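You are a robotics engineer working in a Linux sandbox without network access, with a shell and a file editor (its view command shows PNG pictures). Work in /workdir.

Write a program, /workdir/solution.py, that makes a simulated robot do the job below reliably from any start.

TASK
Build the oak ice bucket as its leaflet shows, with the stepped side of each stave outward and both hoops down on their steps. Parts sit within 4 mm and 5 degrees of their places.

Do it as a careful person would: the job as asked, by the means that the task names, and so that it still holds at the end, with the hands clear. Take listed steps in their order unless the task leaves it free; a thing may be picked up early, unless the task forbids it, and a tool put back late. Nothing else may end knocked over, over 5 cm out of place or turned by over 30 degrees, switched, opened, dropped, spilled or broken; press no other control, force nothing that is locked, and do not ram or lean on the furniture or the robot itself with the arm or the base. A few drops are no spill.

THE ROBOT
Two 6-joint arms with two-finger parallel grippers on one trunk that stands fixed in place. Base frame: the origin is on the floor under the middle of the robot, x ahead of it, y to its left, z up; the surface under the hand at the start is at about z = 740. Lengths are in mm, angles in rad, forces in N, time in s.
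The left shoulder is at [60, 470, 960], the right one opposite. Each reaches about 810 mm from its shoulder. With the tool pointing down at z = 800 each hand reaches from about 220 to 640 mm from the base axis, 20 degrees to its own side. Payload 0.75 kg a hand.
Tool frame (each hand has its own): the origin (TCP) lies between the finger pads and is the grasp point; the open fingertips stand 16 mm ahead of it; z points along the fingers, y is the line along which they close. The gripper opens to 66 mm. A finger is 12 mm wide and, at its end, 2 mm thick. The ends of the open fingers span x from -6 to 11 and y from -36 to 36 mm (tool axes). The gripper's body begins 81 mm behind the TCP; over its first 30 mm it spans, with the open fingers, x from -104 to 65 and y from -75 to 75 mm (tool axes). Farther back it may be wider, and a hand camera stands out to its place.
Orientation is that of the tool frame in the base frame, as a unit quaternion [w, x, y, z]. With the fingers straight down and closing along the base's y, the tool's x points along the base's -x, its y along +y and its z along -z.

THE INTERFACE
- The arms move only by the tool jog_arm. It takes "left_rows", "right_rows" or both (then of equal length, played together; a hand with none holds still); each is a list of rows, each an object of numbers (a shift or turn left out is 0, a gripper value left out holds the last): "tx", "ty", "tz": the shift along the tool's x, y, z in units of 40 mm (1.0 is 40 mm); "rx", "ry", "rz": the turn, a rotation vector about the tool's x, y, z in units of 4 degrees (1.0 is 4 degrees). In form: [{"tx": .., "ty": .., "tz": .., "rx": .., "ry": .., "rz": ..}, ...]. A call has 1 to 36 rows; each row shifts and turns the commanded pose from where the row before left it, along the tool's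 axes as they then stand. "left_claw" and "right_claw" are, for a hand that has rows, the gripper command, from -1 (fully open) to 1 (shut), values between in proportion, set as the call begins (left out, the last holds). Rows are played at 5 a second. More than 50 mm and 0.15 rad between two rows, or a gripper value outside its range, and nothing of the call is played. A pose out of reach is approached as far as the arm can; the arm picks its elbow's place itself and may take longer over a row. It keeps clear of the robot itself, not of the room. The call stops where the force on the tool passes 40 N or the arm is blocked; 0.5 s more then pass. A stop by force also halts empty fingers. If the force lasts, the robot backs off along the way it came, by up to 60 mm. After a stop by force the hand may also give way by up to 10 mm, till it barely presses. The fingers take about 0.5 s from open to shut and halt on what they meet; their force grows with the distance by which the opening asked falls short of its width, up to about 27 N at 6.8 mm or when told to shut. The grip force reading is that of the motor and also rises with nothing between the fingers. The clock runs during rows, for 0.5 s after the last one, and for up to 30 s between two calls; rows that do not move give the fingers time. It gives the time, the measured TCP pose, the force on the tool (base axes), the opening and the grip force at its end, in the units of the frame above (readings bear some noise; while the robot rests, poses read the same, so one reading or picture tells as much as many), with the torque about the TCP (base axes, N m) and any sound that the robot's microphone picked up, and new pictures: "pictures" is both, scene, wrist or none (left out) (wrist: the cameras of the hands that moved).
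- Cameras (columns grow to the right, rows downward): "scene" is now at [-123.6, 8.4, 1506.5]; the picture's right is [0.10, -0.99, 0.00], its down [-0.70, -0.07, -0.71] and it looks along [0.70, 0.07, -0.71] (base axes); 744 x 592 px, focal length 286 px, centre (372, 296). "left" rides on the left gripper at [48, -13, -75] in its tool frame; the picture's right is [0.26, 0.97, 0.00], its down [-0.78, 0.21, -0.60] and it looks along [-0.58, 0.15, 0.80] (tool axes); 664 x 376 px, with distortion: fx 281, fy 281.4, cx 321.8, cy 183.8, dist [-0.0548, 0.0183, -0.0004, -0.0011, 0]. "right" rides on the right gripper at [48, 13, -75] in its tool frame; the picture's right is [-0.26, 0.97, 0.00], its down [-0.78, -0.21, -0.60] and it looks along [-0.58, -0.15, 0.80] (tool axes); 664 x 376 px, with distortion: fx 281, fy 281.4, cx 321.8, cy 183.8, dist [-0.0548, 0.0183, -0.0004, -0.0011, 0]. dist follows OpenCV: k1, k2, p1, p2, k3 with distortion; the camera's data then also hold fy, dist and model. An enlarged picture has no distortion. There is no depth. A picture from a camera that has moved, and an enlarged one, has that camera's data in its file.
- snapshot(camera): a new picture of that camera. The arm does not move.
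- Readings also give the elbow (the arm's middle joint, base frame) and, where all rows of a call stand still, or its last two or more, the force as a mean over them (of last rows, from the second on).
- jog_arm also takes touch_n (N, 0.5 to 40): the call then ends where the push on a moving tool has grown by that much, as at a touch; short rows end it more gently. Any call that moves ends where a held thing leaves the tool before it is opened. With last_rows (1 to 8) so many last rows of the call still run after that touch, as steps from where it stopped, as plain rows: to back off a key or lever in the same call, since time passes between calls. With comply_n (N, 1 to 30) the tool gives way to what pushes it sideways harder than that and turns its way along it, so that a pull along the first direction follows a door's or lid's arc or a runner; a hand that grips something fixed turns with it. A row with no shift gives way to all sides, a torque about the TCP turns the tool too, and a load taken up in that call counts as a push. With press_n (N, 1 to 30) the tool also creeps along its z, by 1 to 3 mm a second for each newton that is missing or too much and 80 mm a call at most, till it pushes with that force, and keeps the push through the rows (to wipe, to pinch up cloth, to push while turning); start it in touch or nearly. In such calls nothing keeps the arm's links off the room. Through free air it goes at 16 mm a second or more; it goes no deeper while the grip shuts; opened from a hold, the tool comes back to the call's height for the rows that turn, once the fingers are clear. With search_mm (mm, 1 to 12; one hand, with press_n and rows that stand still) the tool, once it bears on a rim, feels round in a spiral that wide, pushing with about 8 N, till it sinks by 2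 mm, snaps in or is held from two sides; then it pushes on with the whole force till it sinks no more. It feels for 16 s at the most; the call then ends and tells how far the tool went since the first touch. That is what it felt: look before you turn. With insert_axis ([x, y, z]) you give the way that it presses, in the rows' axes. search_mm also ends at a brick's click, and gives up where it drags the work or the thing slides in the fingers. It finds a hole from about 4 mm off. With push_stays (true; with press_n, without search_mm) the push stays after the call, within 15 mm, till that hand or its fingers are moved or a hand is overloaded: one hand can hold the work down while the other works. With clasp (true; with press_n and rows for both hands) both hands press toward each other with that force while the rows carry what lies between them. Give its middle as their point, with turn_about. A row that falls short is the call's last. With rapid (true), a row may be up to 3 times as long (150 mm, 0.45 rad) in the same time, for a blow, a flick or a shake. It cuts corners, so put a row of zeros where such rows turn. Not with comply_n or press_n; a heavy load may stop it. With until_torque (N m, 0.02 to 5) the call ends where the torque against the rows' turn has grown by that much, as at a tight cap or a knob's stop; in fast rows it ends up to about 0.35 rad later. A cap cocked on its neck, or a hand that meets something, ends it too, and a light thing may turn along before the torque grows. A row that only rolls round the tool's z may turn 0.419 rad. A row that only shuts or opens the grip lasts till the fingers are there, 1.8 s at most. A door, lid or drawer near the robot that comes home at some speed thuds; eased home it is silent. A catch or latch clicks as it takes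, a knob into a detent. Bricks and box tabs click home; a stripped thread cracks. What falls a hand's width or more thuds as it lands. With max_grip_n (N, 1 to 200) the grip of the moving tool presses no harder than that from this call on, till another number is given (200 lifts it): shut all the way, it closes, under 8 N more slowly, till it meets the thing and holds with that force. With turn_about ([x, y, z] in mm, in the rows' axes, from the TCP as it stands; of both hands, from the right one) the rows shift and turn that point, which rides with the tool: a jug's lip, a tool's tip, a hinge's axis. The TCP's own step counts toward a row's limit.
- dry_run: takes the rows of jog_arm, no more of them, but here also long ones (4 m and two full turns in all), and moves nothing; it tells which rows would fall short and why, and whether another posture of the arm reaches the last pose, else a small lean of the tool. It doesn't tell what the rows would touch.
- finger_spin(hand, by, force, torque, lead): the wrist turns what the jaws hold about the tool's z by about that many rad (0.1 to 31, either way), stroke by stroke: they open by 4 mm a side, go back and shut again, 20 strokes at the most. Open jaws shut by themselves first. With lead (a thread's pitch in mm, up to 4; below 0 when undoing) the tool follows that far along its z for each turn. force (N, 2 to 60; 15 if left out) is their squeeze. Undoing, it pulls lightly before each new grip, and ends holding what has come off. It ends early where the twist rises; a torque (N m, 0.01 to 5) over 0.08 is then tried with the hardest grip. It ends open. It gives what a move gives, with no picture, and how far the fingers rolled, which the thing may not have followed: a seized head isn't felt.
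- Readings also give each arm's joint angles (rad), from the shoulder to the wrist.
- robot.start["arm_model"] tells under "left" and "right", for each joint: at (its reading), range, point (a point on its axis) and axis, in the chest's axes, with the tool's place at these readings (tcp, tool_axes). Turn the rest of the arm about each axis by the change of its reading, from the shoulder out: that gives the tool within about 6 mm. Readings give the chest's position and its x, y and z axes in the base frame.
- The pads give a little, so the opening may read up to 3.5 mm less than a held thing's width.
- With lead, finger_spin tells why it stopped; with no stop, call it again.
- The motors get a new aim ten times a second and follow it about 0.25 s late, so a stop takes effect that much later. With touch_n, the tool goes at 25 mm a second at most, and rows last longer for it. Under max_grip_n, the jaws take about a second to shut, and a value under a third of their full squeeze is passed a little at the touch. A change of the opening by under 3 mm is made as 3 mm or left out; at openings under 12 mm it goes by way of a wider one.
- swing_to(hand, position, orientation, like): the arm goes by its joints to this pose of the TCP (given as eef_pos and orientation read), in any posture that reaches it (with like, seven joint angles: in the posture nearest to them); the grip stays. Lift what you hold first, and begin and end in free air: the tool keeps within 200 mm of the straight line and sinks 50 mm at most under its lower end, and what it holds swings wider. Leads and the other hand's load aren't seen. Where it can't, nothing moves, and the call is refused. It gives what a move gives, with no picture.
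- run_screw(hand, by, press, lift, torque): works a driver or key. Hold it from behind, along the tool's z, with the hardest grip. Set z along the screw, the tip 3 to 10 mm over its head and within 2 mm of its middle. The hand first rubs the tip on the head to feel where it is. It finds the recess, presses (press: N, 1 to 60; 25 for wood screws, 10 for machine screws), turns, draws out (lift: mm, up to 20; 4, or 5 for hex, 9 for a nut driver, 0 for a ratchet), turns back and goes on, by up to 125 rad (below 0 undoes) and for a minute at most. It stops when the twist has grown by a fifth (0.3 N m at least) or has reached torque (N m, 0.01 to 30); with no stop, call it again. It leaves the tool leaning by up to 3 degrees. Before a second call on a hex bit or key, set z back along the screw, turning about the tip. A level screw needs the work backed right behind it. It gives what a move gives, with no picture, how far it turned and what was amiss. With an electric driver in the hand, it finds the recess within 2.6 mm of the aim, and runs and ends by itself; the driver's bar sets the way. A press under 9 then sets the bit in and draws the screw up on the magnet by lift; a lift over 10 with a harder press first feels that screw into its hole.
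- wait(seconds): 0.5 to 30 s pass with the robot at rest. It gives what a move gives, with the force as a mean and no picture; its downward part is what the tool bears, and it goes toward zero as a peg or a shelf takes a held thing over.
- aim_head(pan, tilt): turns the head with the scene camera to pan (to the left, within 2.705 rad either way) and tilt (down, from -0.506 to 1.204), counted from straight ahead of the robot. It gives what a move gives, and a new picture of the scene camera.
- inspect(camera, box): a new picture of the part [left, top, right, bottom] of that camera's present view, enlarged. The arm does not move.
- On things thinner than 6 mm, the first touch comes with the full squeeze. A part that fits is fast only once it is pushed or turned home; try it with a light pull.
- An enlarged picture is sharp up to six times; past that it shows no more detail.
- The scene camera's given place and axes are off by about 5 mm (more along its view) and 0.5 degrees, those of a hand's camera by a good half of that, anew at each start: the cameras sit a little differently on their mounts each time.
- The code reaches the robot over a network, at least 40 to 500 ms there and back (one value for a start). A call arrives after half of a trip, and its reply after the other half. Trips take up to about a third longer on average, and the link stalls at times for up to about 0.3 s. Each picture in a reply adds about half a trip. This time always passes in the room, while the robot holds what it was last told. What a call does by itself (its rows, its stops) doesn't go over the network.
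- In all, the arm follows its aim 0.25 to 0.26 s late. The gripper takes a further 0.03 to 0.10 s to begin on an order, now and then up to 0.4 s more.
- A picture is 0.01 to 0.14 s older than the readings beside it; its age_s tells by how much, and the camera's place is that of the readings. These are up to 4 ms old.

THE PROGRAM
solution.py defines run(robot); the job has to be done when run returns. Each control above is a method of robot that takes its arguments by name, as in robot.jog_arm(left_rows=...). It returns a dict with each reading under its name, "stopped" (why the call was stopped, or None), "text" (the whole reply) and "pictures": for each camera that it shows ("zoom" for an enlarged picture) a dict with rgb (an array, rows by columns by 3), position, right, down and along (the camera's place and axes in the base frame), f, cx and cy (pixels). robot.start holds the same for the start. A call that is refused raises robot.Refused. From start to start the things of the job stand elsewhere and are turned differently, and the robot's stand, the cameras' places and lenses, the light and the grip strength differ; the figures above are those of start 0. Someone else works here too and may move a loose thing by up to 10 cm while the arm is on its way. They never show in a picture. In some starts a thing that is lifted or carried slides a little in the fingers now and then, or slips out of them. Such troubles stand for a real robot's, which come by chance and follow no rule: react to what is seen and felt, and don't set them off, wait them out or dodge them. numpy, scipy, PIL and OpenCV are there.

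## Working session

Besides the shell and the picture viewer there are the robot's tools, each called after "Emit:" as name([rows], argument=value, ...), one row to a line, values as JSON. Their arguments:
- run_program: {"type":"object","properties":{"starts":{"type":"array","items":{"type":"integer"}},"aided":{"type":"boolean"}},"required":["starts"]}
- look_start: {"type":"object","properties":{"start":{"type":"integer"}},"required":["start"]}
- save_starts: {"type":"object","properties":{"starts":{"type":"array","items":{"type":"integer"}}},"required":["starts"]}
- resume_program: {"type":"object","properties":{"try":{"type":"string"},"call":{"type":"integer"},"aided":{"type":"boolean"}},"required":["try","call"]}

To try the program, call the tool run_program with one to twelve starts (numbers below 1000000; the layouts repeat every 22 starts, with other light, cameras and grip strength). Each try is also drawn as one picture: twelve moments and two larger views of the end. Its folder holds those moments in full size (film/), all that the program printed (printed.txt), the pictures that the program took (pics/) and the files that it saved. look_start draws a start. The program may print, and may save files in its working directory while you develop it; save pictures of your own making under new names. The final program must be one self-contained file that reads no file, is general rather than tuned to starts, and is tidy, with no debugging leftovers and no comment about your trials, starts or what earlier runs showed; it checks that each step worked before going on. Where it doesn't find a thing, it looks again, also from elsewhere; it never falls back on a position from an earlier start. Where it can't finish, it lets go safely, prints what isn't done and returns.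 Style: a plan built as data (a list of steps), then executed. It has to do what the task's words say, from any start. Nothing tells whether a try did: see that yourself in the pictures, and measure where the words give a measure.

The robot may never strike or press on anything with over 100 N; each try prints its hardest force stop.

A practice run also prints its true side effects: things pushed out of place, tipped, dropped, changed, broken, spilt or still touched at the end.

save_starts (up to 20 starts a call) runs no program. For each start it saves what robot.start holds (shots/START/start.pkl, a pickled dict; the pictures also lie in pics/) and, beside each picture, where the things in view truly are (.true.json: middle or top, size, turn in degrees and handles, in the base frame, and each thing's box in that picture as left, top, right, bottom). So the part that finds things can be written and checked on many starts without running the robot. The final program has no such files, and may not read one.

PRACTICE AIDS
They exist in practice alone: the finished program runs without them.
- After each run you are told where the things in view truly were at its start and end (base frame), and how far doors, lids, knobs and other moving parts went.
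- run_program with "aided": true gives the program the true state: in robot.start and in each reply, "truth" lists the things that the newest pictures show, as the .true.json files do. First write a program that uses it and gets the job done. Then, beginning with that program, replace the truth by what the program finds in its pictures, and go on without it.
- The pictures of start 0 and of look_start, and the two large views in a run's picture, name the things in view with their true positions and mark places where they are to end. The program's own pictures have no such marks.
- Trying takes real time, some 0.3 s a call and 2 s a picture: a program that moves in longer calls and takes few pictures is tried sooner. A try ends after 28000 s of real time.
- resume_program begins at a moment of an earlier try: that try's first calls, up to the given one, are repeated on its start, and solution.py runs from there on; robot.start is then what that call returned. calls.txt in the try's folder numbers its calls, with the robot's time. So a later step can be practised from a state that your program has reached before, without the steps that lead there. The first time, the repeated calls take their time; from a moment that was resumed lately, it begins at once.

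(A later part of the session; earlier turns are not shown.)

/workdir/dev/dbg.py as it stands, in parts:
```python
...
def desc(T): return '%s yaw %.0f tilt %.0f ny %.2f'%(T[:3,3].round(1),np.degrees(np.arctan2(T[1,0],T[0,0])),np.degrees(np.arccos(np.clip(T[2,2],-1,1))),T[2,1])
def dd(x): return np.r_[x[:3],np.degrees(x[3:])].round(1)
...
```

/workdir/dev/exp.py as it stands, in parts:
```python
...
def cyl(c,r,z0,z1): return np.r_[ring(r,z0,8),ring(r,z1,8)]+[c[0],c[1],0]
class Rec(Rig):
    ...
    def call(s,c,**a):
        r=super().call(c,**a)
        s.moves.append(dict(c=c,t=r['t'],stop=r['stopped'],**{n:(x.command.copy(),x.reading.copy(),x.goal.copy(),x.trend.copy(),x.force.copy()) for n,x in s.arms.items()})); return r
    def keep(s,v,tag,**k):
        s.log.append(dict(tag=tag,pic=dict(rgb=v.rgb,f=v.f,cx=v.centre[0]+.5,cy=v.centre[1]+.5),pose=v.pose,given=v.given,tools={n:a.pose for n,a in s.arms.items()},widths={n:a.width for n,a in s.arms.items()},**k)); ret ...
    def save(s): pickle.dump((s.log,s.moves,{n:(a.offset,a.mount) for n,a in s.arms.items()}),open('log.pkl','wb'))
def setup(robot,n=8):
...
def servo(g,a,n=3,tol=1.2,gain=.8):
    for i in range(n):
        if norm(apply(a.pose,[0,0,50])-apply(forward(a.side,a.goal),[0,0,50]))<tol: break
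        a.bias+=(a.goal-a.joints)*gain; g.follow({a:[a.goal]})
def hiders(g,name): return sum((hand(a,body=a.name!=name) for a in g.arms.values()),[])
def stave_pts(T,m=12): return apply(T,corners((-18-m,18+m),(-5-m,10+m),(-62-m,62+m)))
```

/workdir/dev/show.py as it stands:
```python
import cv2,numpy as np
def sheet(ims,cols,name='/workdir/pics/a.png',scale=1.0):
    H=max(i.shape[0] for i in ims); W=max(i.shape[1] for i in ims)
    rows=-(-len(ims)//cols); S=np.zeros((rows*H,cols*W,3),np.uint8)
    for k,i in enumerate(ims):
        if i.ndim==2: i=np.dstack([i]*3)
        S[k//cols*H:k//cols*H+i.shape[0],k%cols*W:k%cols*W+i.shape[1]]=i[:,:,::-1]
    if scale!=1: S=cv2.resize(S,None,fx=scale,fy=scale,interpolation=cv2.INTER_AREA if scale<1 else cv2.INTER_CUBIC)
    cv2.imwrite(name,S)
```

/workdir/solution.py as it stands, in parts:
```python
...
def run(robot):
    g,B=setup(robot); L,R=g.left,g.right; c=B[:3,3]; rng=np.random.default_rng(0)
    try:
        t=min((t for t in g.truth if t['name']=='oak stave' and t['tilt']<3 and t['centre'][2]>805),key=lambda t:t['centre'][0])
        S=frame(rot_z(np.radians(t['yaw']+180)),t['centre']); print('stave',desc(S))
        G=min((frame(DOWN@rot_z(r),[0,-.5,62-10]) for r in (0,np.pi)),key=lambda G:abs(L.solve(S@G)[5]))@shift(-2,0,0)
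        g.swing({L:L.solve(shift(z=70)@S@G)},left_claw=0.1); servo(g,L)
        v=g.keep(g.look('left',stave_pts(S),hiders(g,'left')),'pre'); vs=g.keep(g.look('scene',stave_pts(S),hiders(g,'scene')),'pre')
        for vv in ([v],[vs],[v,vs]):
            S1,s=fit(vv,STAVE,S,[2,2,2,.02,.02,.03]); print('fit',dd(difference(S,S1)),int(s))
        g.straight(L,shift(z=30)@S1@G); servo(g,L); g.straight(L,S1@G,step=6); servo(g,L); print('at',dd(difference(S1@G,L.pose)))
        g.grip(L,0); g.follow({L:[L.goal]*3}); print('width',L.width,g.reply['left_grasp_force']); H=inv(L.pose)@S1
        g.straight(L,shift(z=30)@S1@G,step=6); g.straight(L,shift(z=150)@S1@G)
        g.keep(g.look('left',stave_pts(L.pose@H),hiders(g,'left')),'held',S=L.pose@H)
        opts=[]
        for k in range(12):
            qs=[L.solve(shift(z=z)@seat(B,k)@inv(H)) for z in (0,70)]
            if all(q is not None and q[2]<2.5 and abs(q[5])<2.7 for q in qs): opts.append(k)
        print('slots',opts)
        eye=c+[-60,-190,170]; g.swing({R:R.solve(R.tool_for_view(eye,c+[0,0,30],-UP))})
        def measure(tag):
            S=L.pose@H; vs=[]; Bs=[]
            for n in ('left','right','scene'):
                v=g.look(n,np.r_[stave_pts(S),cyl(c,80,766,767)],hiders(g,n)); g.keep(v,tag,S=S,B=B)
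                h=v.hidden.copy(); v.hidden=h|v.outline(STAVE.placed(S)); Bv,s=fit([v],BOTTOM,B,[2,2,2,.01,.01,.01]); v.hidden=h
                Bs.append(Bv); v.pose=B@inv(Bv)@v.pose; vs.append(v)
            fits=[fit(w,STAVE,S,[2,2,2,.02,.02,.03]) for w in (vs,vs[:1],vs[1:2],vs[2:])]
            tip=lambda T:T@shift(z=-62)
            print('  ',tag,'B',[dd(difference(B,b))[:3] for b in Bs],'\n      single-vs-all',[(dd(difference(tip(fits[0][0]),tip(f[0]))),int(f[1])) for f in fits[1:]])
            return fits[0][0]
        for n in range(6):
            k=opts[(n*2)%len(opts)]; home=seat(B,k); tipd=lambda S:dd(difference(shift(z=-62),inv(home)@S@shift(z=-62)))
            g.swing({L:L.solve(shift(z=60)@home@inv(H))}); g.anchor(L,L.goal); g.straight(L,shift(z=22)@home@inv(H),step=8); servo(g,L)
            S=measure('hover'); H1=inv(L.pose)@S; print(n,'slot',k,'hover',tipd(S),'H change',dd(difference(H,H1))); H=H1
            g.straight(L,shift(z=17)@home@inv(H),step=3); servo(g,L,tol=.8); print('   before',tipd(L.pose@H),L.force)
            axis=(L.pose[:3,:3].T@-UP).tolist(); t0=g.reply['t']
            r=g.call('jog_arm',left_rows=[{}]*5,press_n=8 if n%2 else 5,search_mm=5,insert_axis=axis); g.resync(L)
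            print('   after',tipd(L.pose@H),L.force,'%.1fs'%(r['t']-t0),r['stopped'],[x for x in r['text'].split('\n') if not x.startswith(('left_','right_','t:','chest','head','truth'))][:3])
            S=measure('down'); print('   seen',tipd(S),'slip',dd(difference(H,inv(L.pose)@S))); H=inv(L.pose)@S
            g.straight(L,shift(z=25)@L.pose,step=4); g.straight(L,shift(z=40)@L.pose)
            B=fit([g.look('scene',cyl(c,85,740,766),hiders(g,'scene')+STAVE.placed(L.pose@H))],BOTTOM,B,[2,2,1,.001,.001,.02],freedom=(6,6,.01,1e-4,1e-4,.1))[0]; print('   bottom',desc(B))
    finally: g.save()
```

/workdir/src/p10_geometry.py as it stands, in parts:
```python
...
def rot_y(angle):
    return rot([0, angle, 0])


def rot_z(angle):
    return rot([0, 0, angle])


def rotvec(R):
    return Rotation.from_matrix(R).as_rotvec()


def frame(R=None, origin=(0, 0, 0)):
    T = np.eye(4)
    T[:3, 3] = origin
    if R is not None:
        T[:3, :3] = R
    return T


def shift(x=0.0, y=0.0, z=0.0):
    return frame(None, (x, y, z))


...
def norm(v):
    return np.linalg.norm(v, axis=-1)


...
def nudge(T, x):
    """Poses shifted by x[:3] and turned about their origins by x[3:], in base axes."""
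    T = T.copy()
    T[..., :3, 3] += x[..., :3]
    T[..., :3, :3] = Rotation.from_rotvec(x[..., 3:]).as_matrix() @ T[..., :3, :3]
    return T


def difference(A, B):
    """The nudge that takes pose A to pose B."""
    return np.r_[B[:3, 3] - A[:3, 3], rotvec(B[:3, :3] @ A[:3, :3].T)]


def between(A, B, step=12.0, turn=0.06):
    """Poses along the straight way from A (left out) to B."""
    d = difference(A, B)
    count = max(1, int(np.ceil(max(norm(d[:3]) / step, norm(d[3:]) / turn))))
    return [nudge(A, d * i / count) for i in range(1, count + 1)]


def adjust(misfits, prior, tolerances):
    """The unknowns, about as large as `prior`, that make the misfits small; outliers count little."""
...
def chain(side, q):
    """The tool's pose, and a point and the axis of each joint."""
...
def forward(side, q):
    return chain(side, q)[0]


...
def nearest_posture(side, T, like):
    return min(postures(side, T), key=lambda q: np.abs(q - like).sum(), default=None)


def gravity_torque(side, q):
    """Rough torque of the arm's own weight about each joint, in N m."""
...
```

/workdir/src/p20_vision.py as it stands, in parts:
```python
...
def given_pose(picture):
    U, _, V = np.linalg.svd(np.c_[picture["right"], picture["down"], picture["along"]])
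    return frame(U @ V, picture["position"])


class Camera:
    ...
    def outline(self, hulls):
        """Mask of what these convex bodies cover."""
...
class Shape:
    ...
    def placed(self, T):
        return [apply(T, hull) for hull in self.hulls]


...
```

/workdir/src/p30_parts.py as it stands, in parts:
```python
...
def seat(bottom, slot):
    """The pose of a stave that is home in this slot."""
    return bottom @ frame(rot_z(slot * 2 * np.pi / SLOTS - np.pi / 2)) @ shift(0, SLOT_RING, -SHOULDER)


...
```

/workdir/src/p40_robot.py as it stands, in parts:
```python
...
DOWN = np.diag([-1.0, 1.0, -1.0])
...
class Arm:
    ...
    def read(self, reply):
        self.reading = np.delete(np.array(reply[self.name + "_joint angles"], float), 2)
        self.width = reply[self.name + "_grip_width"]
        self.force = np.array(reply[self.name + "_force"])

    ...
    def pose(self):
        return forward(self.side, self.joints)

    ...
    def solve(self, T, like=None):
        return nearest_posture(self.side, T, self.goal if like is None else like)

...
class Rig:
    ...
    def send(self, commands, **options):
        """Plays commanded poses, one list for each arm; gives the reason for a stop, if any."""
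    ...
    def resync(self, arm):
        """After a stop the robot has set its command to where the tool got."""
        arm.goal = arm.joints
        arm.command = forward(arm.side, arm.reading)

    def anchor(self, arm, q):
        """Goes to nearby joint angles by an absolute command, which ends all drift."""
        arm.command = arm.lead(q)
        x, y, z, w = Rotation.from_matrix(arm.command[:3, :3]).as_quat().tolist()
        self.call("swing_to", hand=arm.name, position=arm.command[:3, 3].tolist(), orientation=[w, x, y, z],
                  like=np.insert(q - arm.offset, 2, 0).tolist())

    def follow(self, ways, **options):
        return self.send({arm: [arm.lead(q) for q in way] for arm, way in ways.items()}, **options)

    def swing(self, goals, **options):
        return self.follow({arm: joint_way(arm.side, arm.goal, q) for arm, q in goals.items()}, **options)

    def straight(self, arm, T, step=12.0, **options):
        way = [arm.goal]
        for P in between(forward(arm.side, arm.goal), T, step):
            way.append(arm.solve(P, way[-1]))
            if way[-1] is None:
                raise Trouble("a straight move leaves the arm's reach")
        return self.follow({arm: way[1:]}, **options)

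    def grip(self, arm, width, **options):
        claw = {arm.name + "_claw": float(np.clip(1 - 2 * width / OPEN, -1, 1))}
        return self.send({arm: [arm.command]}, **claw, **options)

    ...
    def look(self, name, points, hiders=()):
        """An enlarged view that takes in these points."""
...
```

```bash
cd /workdir
python - <<'EOF'
s=open('solution.py').read()
s=s.replace("t['centre']); print('stave',desc(S))","t['centre']+(c-g.truth[0]['centre'])*[1,1,0]); print('stave',desc(S))")
s=s.replace("        g.straight(L,shift(z=30)@S1@G); servo","        S1=S; g.straight(L,shift(z=30)@S1@G); servo")
s=s.replace("step=6); g.straight(L,shift(z=150)@S1@G)","step=6); print('lift',L.force); g.straight(L,shift(z=150)@S1@G); assert L.width>4")
s=s.replace("""[x for x in r['text'].split('\\n') if not x.startswith(('left_','right_','t:','chest','head','truth'))][:3])""","""[x for x in r['text'].split('\\n') if not x.startswith(('left','right','t:','chest','head','truth'))][:3])""")
s=s.replace("""print('  ',tag,'B',[dd(difference(B,b))[:3] for b in Bs],'\\n      single-vs-all',[(dd(difference(tip(fits[0][0]),tip(f[0]))),int(f[1])) for f in fits[1:]])""","""print('  ',tag,*[f'{dd(difference(tip(fits[0][0]),tip(f[0])))[:3]} {int(f[1])}' for f in fits[1:]])""")
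s=s.replace("; print('   bottom',desc(B))","")
open('solution.py','w').write(s)
EOF
```

```text
(no output)
```

Emit:
run_program(starts=[12], aided=true)

```text
start 12: the program ran to its end; ended at 348 s after 170 calls; force stops 0; side effects: bu stave2 is still touched; picture: runs/009_start12/film.png
truly, at the start (base frame, mm): bucket bottom middle [383.0, 40.0, 753.0], turned 118.0 degrees; oak stave middle [374.0, 220.0, 771.0], turned 70.0 degrees; oak stave middle [383.0, 296.0, 812.0], turned -90.0 degrees; oak stave middle [496.0, 379.0, 753.0], turned -175.0 degrees; oak stave middle [356.0, 454.0, 746.0], turned -151.0 degrees; oak stave middle [277.0, 351.0, 746.0], turned -95.0 degrees; oak stave middle [457.0, 296.0, 812.0], turned -90.0 degrees; oak stave middle [491.0, 290.0, 809.0], turned -163.0 degrees; oak stave middle [440.0, 261.0, 809.0], turned -78.0 degrees; oak stave middle [467.0, 359.0, 771.0], turned -87.0 degrees; oak stave middle [531.0, 225.0, 771.0], turned -95.0 degrees; oak stave middle [581.0, 149.0, 747.0], turned 120.0 degrees; oak stave middle [533.0, 188.0, 812.0], turned -89.0 degrees; black hoop middle [537.0, -190.0, 757.0], turned -90.0 degrees; brass hoop middle [355.0, -346.0, 757.0], turned -78.0 degrees; steel liner middle [509.0, -351.0, 802.0], turned 4.0 degrees
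truly, at the end (base frame, mm): bucket bottom middle [383.0, 40.0, 753.0], turned 118.0 degrees; oak stave middle [374.0, 220.0, 771.0], turned 70.0 degrees; oak stave middle [352.0, 14.0, 883.0], turned -62.0 degrees; oak stave middle [496.0, 379.0, 753.0], turned -175.0 degrees; oak stave middle [356.0, 454.0, 746.0], turned -151.0 degrees; oak stave middle [277.0, 351.0, 746.0], turned -95.0 degrees; oak stave middle [457.0, 296.0, 812.0], turned -90.0 degrees; oak stave middle [491.0, 290.0, 809.0], turned -163.0 degrees; oak stave middle [440.0, 261.0, 809.0], turned -78.0 degrees; oak stave middle [467.0, 359.0, 771.0], turned -87.0 degrees; oak stave middle [531.0, 225.0, 771.0], turned -95.0 degrees; oak stave middle [581.0, 149.0, 747.0], turned 120.0 degrees; oak stave middle [533.0, 188.0, 812.0], turned -89.0 degrees; black hoop middle [537.0, -190.0, 757.0], turned -90.0 degrees; brass hoop middle [355.0, -346.0, 757.0], turned -78.0 degrees; steel liner middle [509.0, -351.0, 802.0], turned 4.0 degrees
0.9]
   hover [-0.   0.2  0.5] 141 [ 0.1  0.2 -0.4] 352 [-0.2 -0.1 -0.1] 299
1 slot 5 hover [ 0.1  1.2 19.2  0.7  0.7 -0.3] H change [ 0.1  0.3 -0.3  0.3 -0.8  0.3]
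   before [-0.4 -0.3 17.3  0.   0.1  0.1] [-0.4  0.2  0.2]
   after [-6.1 -0.1 12.9 -1.5  0.5  0.6] [ 7. -9. 10.] 17.7s None ['the left tool went since the first touch: [-6.6, -1.4, -1.7]']
   down [-0.2  0.5  2.2] 118 [ 0.1  0.7 -0.9] 322 [ 0.   0.  -0.8] 239
   seen [-1.4 -2.7 14.5 -3.4 -3.   1.8] slip [ 0.9  0.7 -1.4 -1.8  3.6 -1.2]
   hover [-0.   0.4 -0.8] 169 [ 0.1  0.3 -0.6] 304 [-1.2  0.   1.3] 239
2 slot 7 hover [ 0.6  3.7 22.9  2.  -0.2 -1.9] H change [-0.3 -1.2 -1.4  2.1  0.1  1.6]
   before [ 1.9 -0.5 15.5 -0.2 -0.3  0.2] [-4.7  8.2 -0.8]
   after [-4.4 -0.4  2.   0.2  0.4 -0.6] [-9.1 13.5  8.6] 18.5s None ['the left tool went since the first touch: [2.1, -1.2, 0.7]']
   down [0.2 0.2 1.3] 141 [-0.1 -0.4  0.2] 235 [-1.9 -0.   2.7] 208
   seen [ 0.2  0.2  1.   0.7 -2.1 -0.3] slip [ 1.8 -0.1  0.9  0.5  2.6 -0.3]
   hover [ 0.8 -0.2  1.2] 136 [ 0.4  1.1 -1.3] 206 [-3.5 -0.4  5.2] 177
3 slot 3 hover [ 0.4  0.3 18.7 -0.3 -1.2  0.1] H change [-0.8 -1.   2.3 -0.1  1.4 -0.3]
   before [ 0.5 -2.4 16.9 -0.3 -0.  -0.1] [ 2.7 -4.4  1.7]
   after [10.1 -4.9 12.9 -1.  -1.2  1.6] [ 7.8 -4.3 13.7] 17.9s None ['the left tool went since the first touch: [5.6, -2.4, -0.6]']
   down [ 0.3 -0.1  0.7] 134 [ 0.3  1.4 -0.7] 193 [ 0.7 -0.1 -1.1] 191
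   seen [ 2.3 -4.5 14.4  0.3  2.8  2.4] slip [-3.6  0.8 -1.2  1.1 -3.9 -1. ]
   hover [-0.   0.2  0.8] 142 [ 0.1  0.1 -0.3] 363 [-0.6 -0.1  0.7] 298
4 slot 5 hover [ 2.4 -1.3 21.8 -1.2 -0.4  0.2] H change [ 1.2 -0.2 -0.1 -1.2  0.1 -0.1]
   before [-0.4 -0.8 17.  -0.   0.1  0. ] [-1.1  0.9  0.2]
   after [-9.1 -1.3 14.6 -1.1  0.3  0.8] [ 6.9 -9.4  6.5] 17.6s None ['the left tool went since the first touch: [-7.7, -3.9, 0.6]']
   down [-2.8 -3.2  3.6] 79 [ 0.2  0.6 -0.8] 309 [ 0.8  0.3 -2. ] 239
   seen [-3.7 -6.3 15.1 -4.2 -3.4  3. ] slip [ 1.3  1.7 -0.3 -3.1  3.8 -2.1]
   hover [ 0.   0.4 -0.6] 157 [ 0.1  0.1 -0.5] 316 [-0.3  0.1 -0. ] 277
5 slot 7 hover [ 0.8  2.1 20.2  2.1  0.1 -2.3] H change [-0.3 -0.7 -0.9  2.5 -0.4  1.8]
   before [-1.  -0.3 15.9 -0.2  0.2 -0.1] [-2.1  2.   0.1]
   after [-7.  -0.4  3.   0.3  0.4 -0.7] [-10.9  13.2  11.9] 18.4s None ['the left tool went since the first touch: [3.8, -3.7, 1.6]']
   down [ 0.4 -0.1 -0.2] 155 [-0.1 -0.2 -0.4] 261 [-2.2  0.1  3. ] 218
   seen [ 0.6  0.5  1.9  0.8 -4.3 -0.3] slip [ 2.6 -0.5  1.   0.7  4.7 -0.5]
```

```bash
cd /workdir; sed -n 5,24p runs/009_start12/printed.txt
```

```text
stave [386.  292.7 812. ] yaw 90 tilt 0 ny 0.00
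fit [ 3.3  0.4  1.3  0.2  0.  -0.4] 225
fit [ 5.3  0.7 -1.   0.1  0.2 -0.3] 480
fit [ 3.4 -0.3  1.5  0.2 -0.  -0.3] 670
at [-0.4 -0.1 -0.3 -0.  -0.   0.2]
width 8.1 21.5
lift [ 1.1 -0.9 -5.5]
slots [3, 4, 5, 6, 7, 8]
   hover [ 0.2 -0.   0.4] 129 [ 0.3  1.6 -0.7] 198 [-3.3 -0.6  4.8] 154
0 slot 3 hover [-0.8  0.3 23.1 -0.4  0.2  0.2] H change [-0.2 -0.7 -1.3 -0.3 -0.3 -0.1]
   before [-0.5  0.1 15.7  0.1  0.1 -0.3] [ 3.8 -4.8  2.3]
   after [ 2.4  0.1 -2.8 -0.8 -0.6 -0.7] [-9.3  5.3  7.4] 18.5s None ['the left tool went since the first touch: [1.2, 2.3, -2.7]']
   down [0.5 0.2 3. ] 103 [ 0.3  1.3 -0.8] 163 [-0.5  0.   1.9] 90
   seen [-0.3  0.2  0.4 -1.   0.7  0.2] slip [-1.3 -0.3 -3.3 -0.2 -1.2 -0.9]
   hover [-0.   0.2  0.5] 141 [ 0.1  0.2 -0.4] 352 [-0.2 -0.1 -0.1] 299
1 slot 5 hover [ 0.1  1.2 19.2  0.7  0.7 -0.3] H change [ 0.1  0.3 -0.3  0.3 -0.8  0.3]
   before [-0.4 -0.3 17.3  0.   0.1  0.1] [-0.4  0.2  0.2]
   after [-6.1 -0.1 12.9 -1.5  0.5  0.6] [ 7. -9. 10.] 17.7s None ['the left tool went since the first touch: [-6.6, -1.4, -1.7]']
   down [-0.2  0.5  2.2] 118 [ 0.1  0.7 -0.9] 322 [ 0.   0.  -0.8] 239
   seen [-1.4 -2.7 14.5 -3.4 -3.   1.8] slip [ 0.9  0.7 -1.4 -1.8  3.6 -1.2]
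```

```bash
cd /workdir
cat >> dev/exp.py <<'EOF'
class Counting:
    def __init__(s,robot): s._r=robot; s.n=0; s.start=robot.start; s.Refused=robot.Refused
    def __getattr__(s,k):
        f=getattr(s._r,k)
        def call(**a): s.n+=1; return f(**a)
        return call
def checkpoint(g,name,*extra):
    r,l,m=g.robot,g.log,g.moves; g.robot=None; g.log=[]; g.moves=[]
    pickle.dump((g,extra),open(f'/workdir/dev/cp_{name}.pkl','wb')); g.robot,g.log,g.moves=r,l,m; print('checkpoint',name,'call',r.n,'t',g.reply['t'])
def restore(robot,name):
    g,extra=pickle.load(open(f'/workdir/dev/cp_{name}.pkl','rb')); g.robot=robot; return (g,*extra)
def take_standing(g,B,depth=10,tilt=0):
    L=g.left; c=B[:3,3]
    t=min((t for t in g.truth if t['name']=='oak stave' and t['tilt']<3 and t['centre'][2]>805),key=lambda t:t['centre'][0])
    S=frame(rot_z(np.radians(t['yaw']+180)),t['centre']+(c-g.truth[0]['centre'])*[1,1,0])
    G=min((frame(rot_y(tilt)@DOWN@rot_z(r),[0,-.5,62-depth]) for r in (0,np.pi)),key=lambda G:abs(L.solve(S@G)[5]))@shift(-2,0,0)
    g.swing({L:L.solve(shift(z=70)@S@G)},left_claw=0.1); servo(g,L)
    vv=[g.look(n,stave_pts(S),hiders(g,n)) for n in ('left','scene')]; S1,s=fit(vv,STAVE,S,[2,2,2,.02,.02,.03],tries=60); print('fit',dd(difference(S,S1)),int(s))
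    g.straight(L,shift(z=30)@S1@G); servo(g,L); g.straight(L,S1@G,step=6); servo(g,L)
    g.grip(L,0); g.follow({L:[L.goal]*3}); H=inv(L.pose)@S1
    g.straight(L,shift(z=30)@S1@G,step=6); print('lift',L.force); g.straight(L,shift(z=150)@S1@G); assert L.width>4
    return H
def corner_trial(g,L,B,H,k,al,be,sx,sy,press=4,over=6,inset=(4,3.4)):
    home=seat(B,k); corner=shift(sx*8.75,sy*3.25,-62); wall=home@shift(sx*9.25,sy*3.65,SHOULDER)
    def tool(x,y,z,lean=1): return wall@frame(rot(lean*np.radians([-sy*al,sx*be,0])),[sx*x,sy*y,z])@inv(corner)@inv(H)
    def where(S): d=inv(wall)@S@corner; return np.r_[d[:3,3]*[sx,sy,1],np.degrees(rotvec(d[:3,:3]))].round(1)
    def measure():
        S=L.pose@H; v=g.look(L.name,np.r_[stave_pts(S),cyl(B[:3,3],80,766,767)],hiders(g,L.name)); g.keep(v,'ins',S=S,B=B)
        h=v.hidden.copy(); v.hidden=h|v.outline(STAVE.placed(S)); Bv,s=fit([v],BOTTOM,B,[1,1,1,.005,.005,.005],rounds=1); v.hidden=h; v.pose=B@inv(Bv)@v.pose
        return fit([v],STAVE,S,[1.5,1.5,1.5,.02,.02,.02])[0]
    a,b=inset
    if any(L.solve(T) is None for T in (tool(-a,-b,45),tool(over,over,-8),tool(0,0,-14,0))): return None
    g.swing({L:L.solve(tool(-a,-b,45))}); g.anchor(L,L.goal); g.straight(L,tool(-a,-b,8),step=8); servo(g,L)
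    H=inv(L.pose)@measure(); g.straight(L,tool(-a,-b,3),step=2.5); servo(g,L,tol=1); o=[where(L.pose@H)[:3]]
    g.straight(L,tool(-a,-b,-press),step=2); o.append(where(L.pose@H)[:3])
    g.straight(L,tool(over,over,-press-4),step=2); o.append(where(L.pose@H)[:3]); f1=L.force; o.append(where(measure())[:3])
    g.follow({L:[L.solve(T) for T in between(tool(over,over,-press-4),tool(2,2,-press-10,0),2,.02)]}); o.append(where(L.pose@H)[:3])
    g.straight(L,tool(-.5,-.4,-19,0),step=2); o.append(where(L.pose@H)[:3]); f2=L.force; S=measure(); w=where(S)
    print('OK  ' if w[2]<-9 else 'FAIL',k,(al,be,sx,sy),*o,'seen',w[:3],'F %.0f %.0f'%(norm(f1[:2]),f2[2]))
    g.straight(L,shift(z=22)@L.pose,step=3); g.straight(L,shift(z=30)@L.pose); assert L.width>4
    return H
EOF
cat > solution.py <<'EOF'
import sys; sys.path.insert(0,'/workdir/dev')
from exp import *
def run(robot):
    g,B=setup(Counting(robot)); L=g.left
    try:
        H=take_standing(g,B); checkpoint(g,'a',B,H)
        for n,k in enumerate([3,5,7,4,6,8,5,3,7,4]):
            al,be=((9,6),(6,4))[n%2]
            r=corner_trial(g,L,B,H,k,al,be,(1,1,-1,-1)[n%4],1 if n%3 else -1)
            if r is not None: H=r
    finally: g.save()
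EOF
```

```text
(no output)
```

Emit:
run_program(starts=[12], aided=true)

```text
start 12: the program ran to its end; ended at 373 s after 234 calls; force stops 0; side effects: bu stave2 is still touched; picture: runs/010_start12/film.png
truly, at the start (base frame, mm): bucket bottom middle [383.0, 40.0, 753.0], turned 118.0 degrees; oak stave middle [374.0, 220.0, 771.0], turned 70.0 degrees; oak stave middle [383.0, 296.0, 812.0], turned -90.0 degrees; oak stave middle [496.0, 379.0, 753.0], turned -175.0 degrees; oak stave middle [356.0, 454.0, 746.0], turned -151.0 degrees; oak stave middle [277.0, 351.0, 746.0], turned -95.0 degrees; oak stave middle [457.0, 296.0, 812.0], turned -90.0 degrees; oak stave middle [491.0, 290.0, 809.0], turned -163.0 degrees; oak stave middle [440.0, 261.0, 809.0], turned -78.0 degrees; oak stave middle [467.0, 359.0, 771.0], turned -87.0 degrees; oak stave middle [531.0, 225.0, 771.0], turned -95.0 degrees; oak stave middle [581.0, 149.0, 747.0], turned 120.0 degrees; oak stave middle [533.0, 188.0, 812.0], turned -89.0 degrees; black hoop middle [537.0, -190.0, 757.0], turned -90.0 degrees; brass hoop middle [355.0, -346.0, 757.0], turned -78.0 degrees; steel liner middle [509.0, -351.0, 802.0], turned 4.0 degrees
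truly, at the end (base frame, mm): bucket bottom middle [383.0, 40.0, 753.0], turned 118.0 degrees; oak stave middle [374.0, 220.0, 771.0], turned 70.0 degrees; oak stave middle [360.0, 96.0, 883.0], turned -151.0 degrees; oak stave middle [496.0, 379.0, 753.0], turned -175.0 degrees; oak stave middle [356.0, 454.0, 746.0], turned -151.0 degrees; oak stave middle [277.0, 351.0, 746.0], turned -95.0 degrees; oak stave middle [457.0, 296.0, 812.0], turned -90.0 degrees; oak stave middle [491.0, 290.0, 809.0], turned -163.0 degrees; oak stave middle [440.0, 261.0, 809.0], turned -78.0 degrees; oak stave middle [467.0, 359.0, 771.0], turned -87.0 degrees; oak stave middle [531.0, 225.0, 771.0], turned -95.0 degrees; oak stave middle [581.0, 149.0, 747.0], turned 120.0 degrees; oak stave middle [533.0, 188.0, 812.0], turned -89.0 degrees; black hoop middle [537.0, -190.0, 757.0], turned -90.0 degrees; brass hoop middle [355.0, -346.0, 757.0], turned -78.0 degrees; steel liner middle [509.0, -351.0, 802.0], turned 4.0 degrees
cal 16 [1.8 1.8 1.3 2.  0.7 1.1 1.5 1.8 0.7 1.2 0.9 0.5 0.5 0.7 0.2 0.5] [386.3  36.8 765.8] yaw -2 tilt 0 ny -0.00 0.4s t=104
left [-0.21 -0.1   0.06  1.73 -1.73 -0.05] [ 46.55 -14.26 -78.05] [ 50.14 -12.88 -74.19]
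right [-0.31  0.11 -0.23 -0.64  0.77 -2.12] [ 49.16  14.83 -75.83] [ 48.5   12.65 -75.49]
head [-1.2 -3.3  6.7  0.1  0.1  0.5]
fit [ 3.4 -0.1  1.5  0.2 -0.  -0.4] 708
lift [ 0.2 -0.3 -5.8]
checkpoint a call 58 t 125.0
OK   3 (9, 6, 1, -1) [-4.9 -3.5  1.2] [-3.8 -0.8 -1.1] [ 5.   4.2 -3.4] [-0.1 -0.3 -1.6] [  3.4   2.  -10.8] [  2.2   1.5 -12.6] seen [ -0.7  -0.2 -11.1] F 17 -0
OK   5 (6, 4, 1, 1) [-3.2 -1.4  0.1] [-5.2 -6.4  0.7] [ 1.   1.7 -1.2] [0.5 0.5 0.1] [ 2.3 -0.7 -9.3] [ -0.6  -3.4 -12.6] seen [ -0.6  -0.2 -12.5] F 11 2
FAIL 7 (9, 6, -1, 1) [-3.6 -3.   2.8] [-2.5 -2.5 -0.7] [ 7.2  0.6 -2.3] [ 0.9 -2.2  0.6] [10.1  1.7 -0.6] [10.4  1.2 -0.1] seen [-4.6 -0.1 -1.3] F 16 9
FAIL 4 (6, 4, -1, -1) [-3.9 -3.4  1.6] [-4.5 -0.5 -0.3] [ 2.   6.1 -1.6] [1.4 1.7 2.2] [3.4 8.6 0.5] [ 3.5  9.5 -0. ] seen [ 2.9  4.5 -0.2] F 14 12
OK   6 (9, 6, 1, 1) [-4.1 -5.9  5.3] [-7.5 -2.7 -0.2] [ 4.9  3.3 -6.6] [11.4  3.6 -6.4] [  1.8   0.3 -13.2] [ -1.9  -1.6 -13.6] seen [  0.2   0.1 -13.9] F 10 11
FAIL 8 (6, 4, 1, 1) [-4.1 -4.2  4. ] [-5.7 -2.2 -0.8] [-0.3 -1.2 -1.7] [-2.8 -4.6  0.7] [-7.2  1.6 -2.4] [-11.4  -0.1  -2. ] seen [-3.1 -3.4  1.3] F 13 17
FAIL 5 (9, 6, -1, -1) [-4.1 -2.9  2.3] [-3.6 -1.1  1.1] [8.  5.7 0. ] [7.7 6.7 0.1] [7.3 7.4 0.6] [7.  7.3 0.3] seen [7.7 6.6 0.8] F 13 6
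OK   3 (6, 4, -1, 1) [-4.1 -3.5  3.6] [-5.7 -4.6  0.5] [ 2.7  2.  -3.1] [-0.8 -0.2 -2.3] [  4.1  -0.9 -11.2] [ -1.8  -2.1 -13. ] seen [ -0.8  -0.2 -13.5] F 15 4
OK   7 (9, 6, 1, 1) [-4.1 -3.5  3.8] [-6.9 -1.1 -0.6] [ 2.2  0.8 -4.4] [-0.4 -0.4 -3.2] [  2.    0.7 -13.3] [ -2.8   0.3 -14.3] seen [ -0.7  -0.1 -13.8] F 12 5
FAIL 4 (6, 4, 1, -1) [-4.9 -2.8  0.8] [-3.9 -0.5  0.5] [ 8.1  6.6 -2.6] [ 5.8 -2.3 -5.2] [11.6  6.  -0.5] [12.   6.5 -0.1] seen [ 5.  -2.6 -6.1] F 14 10
```

```bash
cd /workdir/dev; cat > stiff.py <<'EOF'
from dbg import *
from p40_robot import *
def jac(side,q):
    T,P,A=chain(side,q); return np.r_[np.cross(A,(T[:3,3]-P)/1000).T,A.T]
for run,h,sl in (('007_start8','right',slice(2,None)),('007_start8','left',slice(2,None)),('010_start12','left',slice(2,None)),('010_start12','right',slice(2,None))):
    _,M,C=pickle.load(open(f'../runs/{run}/log.pkl','rb')); A=[];b=[]; side=SIDE[h]; last=None
    for m in M[sl]:
        c,q,goal,tr,f=m[h]; qc=nearest_posture(side,c,q)
        if qc is None or abs(q[4])<.3 or q[2]>2.6 or (last is not None and np.allclose(c,last)): continue
        last=c; Ji=np.linalg.inv(jac(side,q).T)[:3]; g=gravity_torque(side,q)
        A.append(np.c_[-Ji*(qc-q),(Ji*g)[:,[1,2,4]],Ji]); b.append(f)
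    A=np.concatenate(A); b=np.concatenate(b); w=np.ones(len(b))
    for i in range(8):
        x=np.linalg.lstsq(A*w[:,None],b*w,rcond=None)[0]; r=b-A@x; w=1/np.sqrt(1+(r/1.5)**2)
    print(run,h,len(b)//3,'K',x[:6].round(0),'g',x[6:9],'c',x[9:],'mad %.2f sd f %.2f'%(1.48*np.median(abs(r)),b.std()))
EOF
python stiff.py
```

```text
007_start8 right 68 K [ 59. 106.  76.  41. -43. -21.] g [-0.29 -0.13  0.05] c [-0.08  0.83  0.17 -0.2   0.34 -0.06] mad 1.64 sd f 4.18
007_start8 left 14 K [ 22. 123.  24.  33.  86. -19.] g [ 0.08  1.23 -0.79] c [ 1.42 -1.85 -4.04 -1.53 -0.35 -1.49] mad 1.12 sd f 5.54
010_start12 left 159 K [ 37. 100. 105.  19. -48.  10.] g [-0.25  0.11  0.24] c [ 0.23  0.37 -0.67 -0.02  0.41 -0.24] mad 2.34 sd f 5.58
010_start12 right 10 K [-49. 154. -13. 303.  28.  82.] g [-0.31  1.18 18.2 ] c [-0.36  1.44 -2.66  1.17  0.84  0.53] mad 0.70 sd f 6.53
```

```bash
cd /workdir && python - <<'EOF'
s=open('dev/exp.py').read()
s=s.replace("x.trend.copy(),x.force.copy())","x.trend.copy(),np.r_[x.force,r[n+'_torque']])")
s+='''
def press_trial(g,L,B,H,k,al,be,sx,sy,press=3,over=6,inset=(4,3.4)):
    home=seat(B,k); corner=shift(sx*8.75,sy*3.25,-62); wall=home@shift(sx*9.25,sy*3.65,SHOULDER)
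    def tool(x,y,z,lean=1): return wall@frame(rot(lean*np.radians([-sy*al,sx*be,0])),[sx*x,sy*y,z])@inv(corner)@inv(H)
    def where(S): d=inv(wall)@S@corner; return np.r_[d[:3,3]*[sx,sy,1],np.degrees(rotvec(d[:3,:3]))].round(1)
    def measure():
        S=L.pose@H; v=g.look(L.name,np.r_[stave_pts(S),cyl(B[:3,3],80,766,767)],hiders(g,L.name)); g.keep(v,'ins',S=S,B=B)
        h=v.hidden.copy(); v.hidden=h|v.outline(STAVE.placed(S)); Bv,s=fit([v],BOTTOM,B,[1,1,1,.005,.005,.005],rounds=1); v.hidden=h; v.pose=B@inv(Bv)@v.pose
        return fit([v],STAVE,S,[1.5,1.5,1.5,.02,.02,.02])[0]
    a,b=inset
    if any(L.solve(T) is None or L.solve(T)[2]>2.8 for T in (tool(-a,-b,45),tool(over,over,-8),tool(0,0,-14,0))): print('unreachable',k); return None
    g.swing({L:L.solve(tool(-a,-b,45))}); g.anchor(L,L.goal); g.straight(L,tool(-a,-b,8),step=8); servo(g,L)
    H=inv(L.pose)@measure(); g.straight(L,tool(-a,-b,2),step=2.5); servo(g,L,tol=1); o=[where(L.pose@H)[:3]]
    keys=[(tool(-a,-b,2),6),(tool(-a,over,2),8),(tool(over-2,over-2,2),7),(tool(2,2,2,0),10),(tool(-.5,-.4,2,0),5)]
    P=[tool(-a,-b,2)]
    for T,n in keys: A=P[-1]; P+=[nudge(A,difference(A,T)*(i+1)/n) for i in range(n)]
    base=L.command@inv(P[0]); axis=(L.pose[:3,:3].T@-UP).tolist(); t0=g.reply['t']
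    d=difference(P[0],L.command)
    g.send({L:[nudge(T,d) for T in P[1:]]},press_n=press,insert_axis=axis); o.append(where(L.pose@H)[:3]); f2=L.force; S=measure(); w=where(S)
    print('OK  ' if w[2]<-9 else 'FAIL',k,(al,be,sx,sy,press),*o,'seen',w,'F',f2,'%.1fs'%(g.reply['t']-t0),g.reply['stopped'] or '')
    g.resync(L); g.straight(L,shift(z=22)@L.pose,step=3); g.straight(L,shift(z=30)@L.pose); assert L.width>4
    return H
'''
open('dev/exp.py','w').write(s)
EOF
cat > solution.py <<'EOF'
import sys; sys.path.insert(0,'/workdir/dev')
from exp import *
def run(robot):
    g,B,H=restore(robot,'a'); L=g.left
    try:
        for n,k in enumerate([3,5,7,4,6,8,5,3,7,4,6,5]):
            al,be=((9,12),(7,7))[n%2]
            r=press_trial(g,L,B,H,k,al,be,(1,1,-1,-1)[n%4],1 if n%3 else -1,press=2 if n<6 else 4)
            if r is not None: H=r
    finally: g.save()
EOF
```

```text
(no output)
```

Emit:
resume_program(try="010_start12", call=58)

```text
start 12: the program crashed; ended at 241 s after 73 calls; force stops 0; side effects: bu stave2 is still touched; picture: runs/011_start12/film.png
truly, at the start (base frame, mm): bucket bottom middle [383.0, 40.0, 753.0], turned 118.0 degrees; oak stave middle [374.0, 220.0, 771.0], turned 70.0 degrees; oak stave middle [383.0, 296.0, 812.0], turned -90.0 degrees; oak stave middle [496.0, 379.0, 753.0], turned -175.0 degrees; oak stave middle [356.0, 454.0, 746.0], turned -151.0 degrees; oak stave middle [277.0, 351.0, 746.0], turned -95.0 degrees; oak stave middle [457.0, 296.0, 812.0], turned -90.0 degrees; oak stave middle [491.0, 290.0, 809.0], turned -163.0 degrees; oak stave middle [440.0, 261.0, 809.0], turned -78.0 degrees; oak stave middle [467.0, 359.0, 771.0], turned -87.0 degrees; oak stave middle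 [531.0, 225.0, 771.0], turned -95.0 degrees; oak stave middle [581.0, 149.0, 747.0], turned 120.0 degrees; oak stave middle [533.0, 188.0, 812.0], turned -89.0 degrees; black hoop middle [537.0, -190.0, 757.0], turned -90.0 degrees; brass hoop middle [355.0, -346.0, 757.0], turned -78.0 degrees; steel liner middle [509.0, -351.0, 802.0], turned 4.0 degrees
truly, at the end (base frame, mm): bucket bottom middle [383.0, 40.0, 753.0], turned 118.0 degrees; oak stave middle [374.0, 220.0, 771.0], turned 70.0 degrees; oak stave middle [347.0, -16.0, 828.0], turned -32.0 degrees; oak stave middle [496.0, 379.0, 753.0], turned -175.0 degrees; oak stave middle [356.0, 454.0, 746.0], turned -151.0 degrees; oak stave middle [277.0, 351.0, 746.0], turned -95.0 degrees; oak stave middle [457.0, 296.0, 812.0], turned -90.0 degrees; oak stave middle [491.0, 290.0, 809.0], turned -163.0 degrees; oak stave middle [440.0, 261.0, 809.0], turned -78.0 degrees; oak stave middle [467.0, 359.0, 771.0], turned -87.0 degrees; oak stave middle [531.0, 225.0, 771.0], turned -95.0 degrees; oak stave middle [581.0, 149.0, 747.0], turned 120.0 degrees; oak stave middle [533.0, 188.0, 812.0], turned -89.0 degrees; black hoop middle [537.0, -190.0, 757.0], turned -90.0 degrees; brass hoop middle [355.0, -346.0, 757.0], turned -78.0 degrees; steel liner middle [509.0, -351.0, 802.0], turned 4.0 degrees
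FAIL 3 (9, 12, 1, -1, 2) [-4.3 -3.1 -0.7] [ 7.5 -1.1 -1.8] seen [-2.7 -2.2 -3.1  1.2  4.4  3.4] F [ 8.3 -7.5  6. ] 7.9s 
FAIL 5 (7, 7, 1, 1, 2) [-4.4 -5.8  3.7] [ 3.2 -0.9  2.6] seen [-5.4 -0.1  3.7  0.3  5.1  1.5] F [-5.2  9.3  6.2] 7.8s 
unreachable 7
FAIL 4 (7, 7, -1, -1, 2) [-8.6 -1.4  5.8] [ 0.5 -5.   5.4] seen [ 5.7 -4.6  2.9  2.9  2.8  4.3] F [ 5.3 -8.8  5.1] 7.9s 
OK   6 (9, 12, 1, 1, 2) [-5.2 -3.4  3.8] [  3.4  -0.3 -12.1] seen [ -0.5  -0.  -13.6  -0.3   2.   -0.2] F [-5.1  9.   6.2] 7.8s 
FAIL 8 (7, 7, 1, 1, 2) [-2.2 -3.3 -0.4] [-1.6  2.7 -1. ] seen [ 0.1  1.7  0.5 -0.7  0.4 -0.1] F [-6.6 11.   5.5] 7.8s 
Traceback (most recent call last):
  File "solution.py", line 8, in run
    r=press_trial(g,L,B,H,k,al,be,(1,1,-1,-1)[n%4],1 if n%3 else -1,press=2 if n<6 else 4)
  File "/workdir/dev/exp.py", line 113, in press_trial
    g.resync(L); g.straight(L,shift(z=22)@L.pose,step=3); g.straight(L,shift(z=30)@L.pose); assert L.width>4
                 ~~~~~~~~~~^^^^^^^^^^^^^^^^^^^^^^^^^^^^^
  File "/workdir/src/p40_robot.py", line 162, in straight
    raise Trouble("a straight move leaves the arm's reach")
p40_robot.Trouble: a straight move leaves the arm's reach
```

```bash
cd /workdir/dev; cat > stiff.py <<'EOF'
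from dbg import *
from p40_robot import *
def jac(side,q):
    T,P,A=chain(side,q); return np.r_[np.cross(A,(T[:3,3]-P)/1000).T,A.T]
_,M,C=pickle.load(open(f'../runs/011_start12/log.pkl','rb')); h='left'; last=None
for m in M[:27]:
    c,q,goal,tr,f=m[h]; qc=nearest_posture(1,c,q); tau=-jac(1,q).T@f
    print(m['c'][:3],'e',np.degrees(qc-q),'tau',tau,'err',np.degrees(goal-q-C[h][0]),'tr',tr.round().astype(int))
print(np.degrees(q),gravity_torque(1,q))
EOF
python stiff.py
```

```text
jog e [-0.07  0.5  -2.77  0.01  1.36 -0.29] tau [-0.43 -1.38 -2.95 -0.17 -2.6   0.02] err [-0.12  1.84 -1.28 -0.63  0.62  0.02] tr [ 1  1 -1  1  1 -1]
swi e [-0.07 -0.02 -1.56  0.01  0.96 -0.18] tau [-0.61 -1.91 -3.6  -0.22 -2.99 -0.  ] err [-0.12  1.32 -0.08 -0.63  0.22  0.14] tr [ 1  1 -1  1  1 -1]
jog e [-0.07 -0.67  0.41  0.09 -0.38 -0.11] tau [-0.32  1.31  0.83 -0.17 -0.    0.05] err [-0.12  0.67  1.09 -0.4  -0.52  0.2 ] tr [ 1  1  1  1 -1 -1]
jog e [-0.17 -0.76  0.3  -0.   -0.11  0.05] tau [-0.08 -0.38 -1.19 -0.12 -0.97  0.06] err [-0.12  0.04  0.11 -0.17  0.16  0.2 ] tr [ 1  1  1  1 -1 -1]
jog e [-0.26 -0.73 -0.01  0.14  0.02  0.1 ] tau [ 0.06  1.48  1.37 -0.05  0.53  0.06] err [-0.12  0.04 -0.29  0.11  0.16  0.09] tr [ 1  1  1  1 -1 -1]
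jog e [-0.35 -0.7  -0.23  0.23  0.15  0.06] tau [ 0.    0.36 -0.36 -0.06 -0.52  0.04] err [-0.12  0.04 -0.29  0.11  0.16 -0.02] tr [ 1  1  1  1 -1 -1]
jog e [-0.07 -0.37 -0.49  0.39  0.09  0.47] tau [-0.14  1.2   0.73 -0.   -0.06  0.06] err [ 0.16  0.38 -0.55  0.12  0.11 -0.05] tr [ 1  1  1  1 -1  0]
jog e [ 0.06 -0.24 -0.93  0.37  0.18  0.2 ] tau [ 0.07  0.25 -0.2   0.12 -0.5  -0.02] err [ 0.16  0.21 -0.55  0.01  0.11 -0.28] tr [ 1  1  1  1 -1  0]
jog e [ 0.18 -0.7  -0.56  0.38 -0.03 -0.08] tau [-0.41 -1.93 -3.81 -0.08 -2.93 -0.02] err [ 0.16 -0.42  0.26  0.01 -0.18 -0.34] tr [ 1  1  1  1 -1  0]
jog e [ 0.2  -1.04 -0.36  0.21  0.   -0.18] tau [ 0.16 -1.08 -1.11  0.16 -0.51 -0.07] err [ 0.05 -0.42  0.26 -0.17 -0.01 -0.17] tr [ 1  1  1  1 -1  0]
jog e [ 0.85 -1.49 -0.12  0.38  1.    0.01] tau [0.52 3.78 4.9  0.43 2.09 0.01] err [ -0.64  18.48 -33.2    2.24  30.13  -1.66] tr [ 1  1  1  1 -1  0]
jog e [-0.82 -1.07 -1.72 -0.13  0.66 -0.11] tau [-0.19 -2.37 -1.02 -0.07  0.46  0.  ] err [-0.97  1.   -0.31 -0.51  0.05 -0.02] tr [ 1 -1 -1  1  1  0]
jog e [-0.77 -1.08 -1.55  0.09  0.51 -0.14] tau [ 0.25 -1.43  0.69  0.2   1.18 -0.01] err [-0.92  0.97 -0.13 -0.29 -0.1  -0.16] tr [ 1 -1 -1  1  1  0]
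jog e [-0.83 -0.98 -0.37 -0.18 -0.26  0.22] tau [ 0.38 -0.14  2.97  0.16  2.03  0.04] err [-0.98  0.85  0.27 -0.56 -0.27 -0.02] tr [ 1 -1  1  1 -1  1]
swi e [-0.02 -0.98 -0.6  -0.07  0.14  0.11] tau [ 0.24 -0.79 -0.5  -0.03 -0.09 -0.04] err [-0.18  0.85  0.04 -0.44  0.13 -0.14] tr [ 1 -1  1  1 -1  1]
jog e [ 0.09 -0.31 -0.09  0.33  0.02 -0.46] tau [0.04 1.51 1.25 0.01 0.12 0.02] err [-0.06 -0.25  0.53 -0.04  0.01 -0.01] tr [ 1  1  1  1 -1 -1]
jog e [ 0.04 -0.5  -0.18  0.19  0.19  0.04] tau [-0.17  0.45  0.24 -0.    0.1   0.02] err [-0.06 -0.25  0.01 -0.16  0.18  0.51] tr [ 1  1  1  1 -1 -1]
jog e [-0.02 -0.7  -0.17  0.18  0.16  0.05] tau [-0.14  0.1   0.18 -0.1   0.21  0.02] err [-0.06 -0.25  0.01 -0.04  0.01  0.1 ] tr [ 1  1  1  1 -1 -1]
jog e [-0.07 -0.89 -0.16  0.15  0.05  0.13] tau [ 0.09 -0.    0.13 -0.01  0.25 -0.03] err [-0.06 -0.25  0.01 -0.04 -0.11  0.1 ] tr [ 1  1  1  1 -1 -1]
jog e [-0.15 -0.52 -0.55  0.19 -0.23  0.43] tau [ 0.31 -0.94 -2.91  0.26 -1.71  0.02] err [ 0.05  0.16  0.41  0.   -0.39 -0.3 ] tr [-1  1 -1  1 -1  1]
jog e [-0.1  -0.56 -0.22  0.19 -0.37  0.19] tau [-0.14  0.06 -1.84  0.11 -1.45  0.04] err [ 0.05 -0.01  0.41  0.   -0.22 -0.3 ] tr [-1  1 -1  1 -1  1]
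jog e [-0.06 -0.51 -0.06  0.2   0.09 -0.05] tau [-0.08  1.51  1.28 -0.02  0.16  0.02] err [ 0.05  0.05  0.24  0.    0.41 -0.3 ] tr [-1  1 -1  1 -1  1]
jog e [-0.02 -0.47  0.13  0.2   0.07 -0.28] tau [-0.03  0.89  0.82 -0.12  0.38 -0.02] err [ 0.05  0.05  0.24  0.    0.07 -0.3 ] tr [-1  1 -1  1 -1  1]
jog e [ 0.44 -0.02 -0.57  0.34  0.2  -0.11] tau [ 0.48  2.19 -1.47  0.29 -2.08  0.07] err [ -1.84  -7.46  13.31   4.87 -14.6   -4.71] tr [-1  1 -1  1 -1  1]
jog e [-0.41 -2.41  0.09 -0.34 -0.14  0.2 ] tau [ 0.25 -2.56 -1.12  0.14  0.48 -0.03] err [-0.34  0.08  0.21 -0.52 -0.75  0.19] tr [-1 -1 -1  1  1  1]
jog e [-0.56 -2.17 -0.28  0.01  0.45 -0.41] tau [-0.29 -2.48 -1.22 -0.04  0.41  0.03] err [-0.69  0.31 -0.15 -0.19 -0.15 -0.05] tr [ 1 -1 -1  1  1  0]
jog e [-0.25 -0.6   0.06 -0.72 -0.05 -0.24] tau [ 0.06 -1.47 -3.46 -0.35 -2.07 -0.02] err [-0.38  0.2   0.18 -0.31 -0.65  0.44] tr [ 1  1 -1 -1  1 -1]
[ 57.12  35.29  64.92  -9.4   89.09 -92.59] [ 0.    7.37  3.22  0.01 -0.11  0.02]
```

```bash
cd /workdir && cat > solution.py <<'EOF'
import sys; sys.path.insert(0,'/workdir/dev')
from exp import *
def run(robot):
    g,B,H=restore(robot,'a'); L=g.left; D=[]
    q0=L.solve(shift(z=60)@seat(B,5)@inv(H)); g.swing({L:q0}); g.anchor(L,q0); q0=nearest_posture(1,L.command,q0); r=np.radians
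    def go(tag,qs,settle=2):
        g.send({L:[forward(1,q) for q in list(qs)+[qs[-1]]*settle]})
        C=given_pose(robot.snapshot(camera='left')['pictures']['left']) if tag else None
        if tag: D.append((tag,qs[-1],L.reading.copy(),nearest_posture(1,C@inv(L.given_mount),q0),L.force.copy()))
    up=nearest_posture(1,shift(z=25)@forward(1,q0),q0)
    for i in range(4):
        go(None,[up],1); go('rep',np.linspace(up,q0,9)[1:]); go('stay',[q0],5)
    rng=np.random.default_rng(0); amp=r([.5,1.8,1.5,.9,.9,.9])
    for i in range(5):
        go(None,[q0+r(1.5)*rng.choice([-1,1],6)],1); go('dither',[q0+amp*(-1)**(k//2)*(1-(k//2)/8) for k in range(16)]+[q0])
    q=q0.copy()
    for d in [1]*10+[-1]*16+[1]*12:
        q=q+r(.15)*d*np.array([1,1.5,-1.5,1,1,1]); go('ramp',[q])
    pickle.dump((q0,D),open('d.pkl','wb'))
EOF
```

```text
(no output)
```

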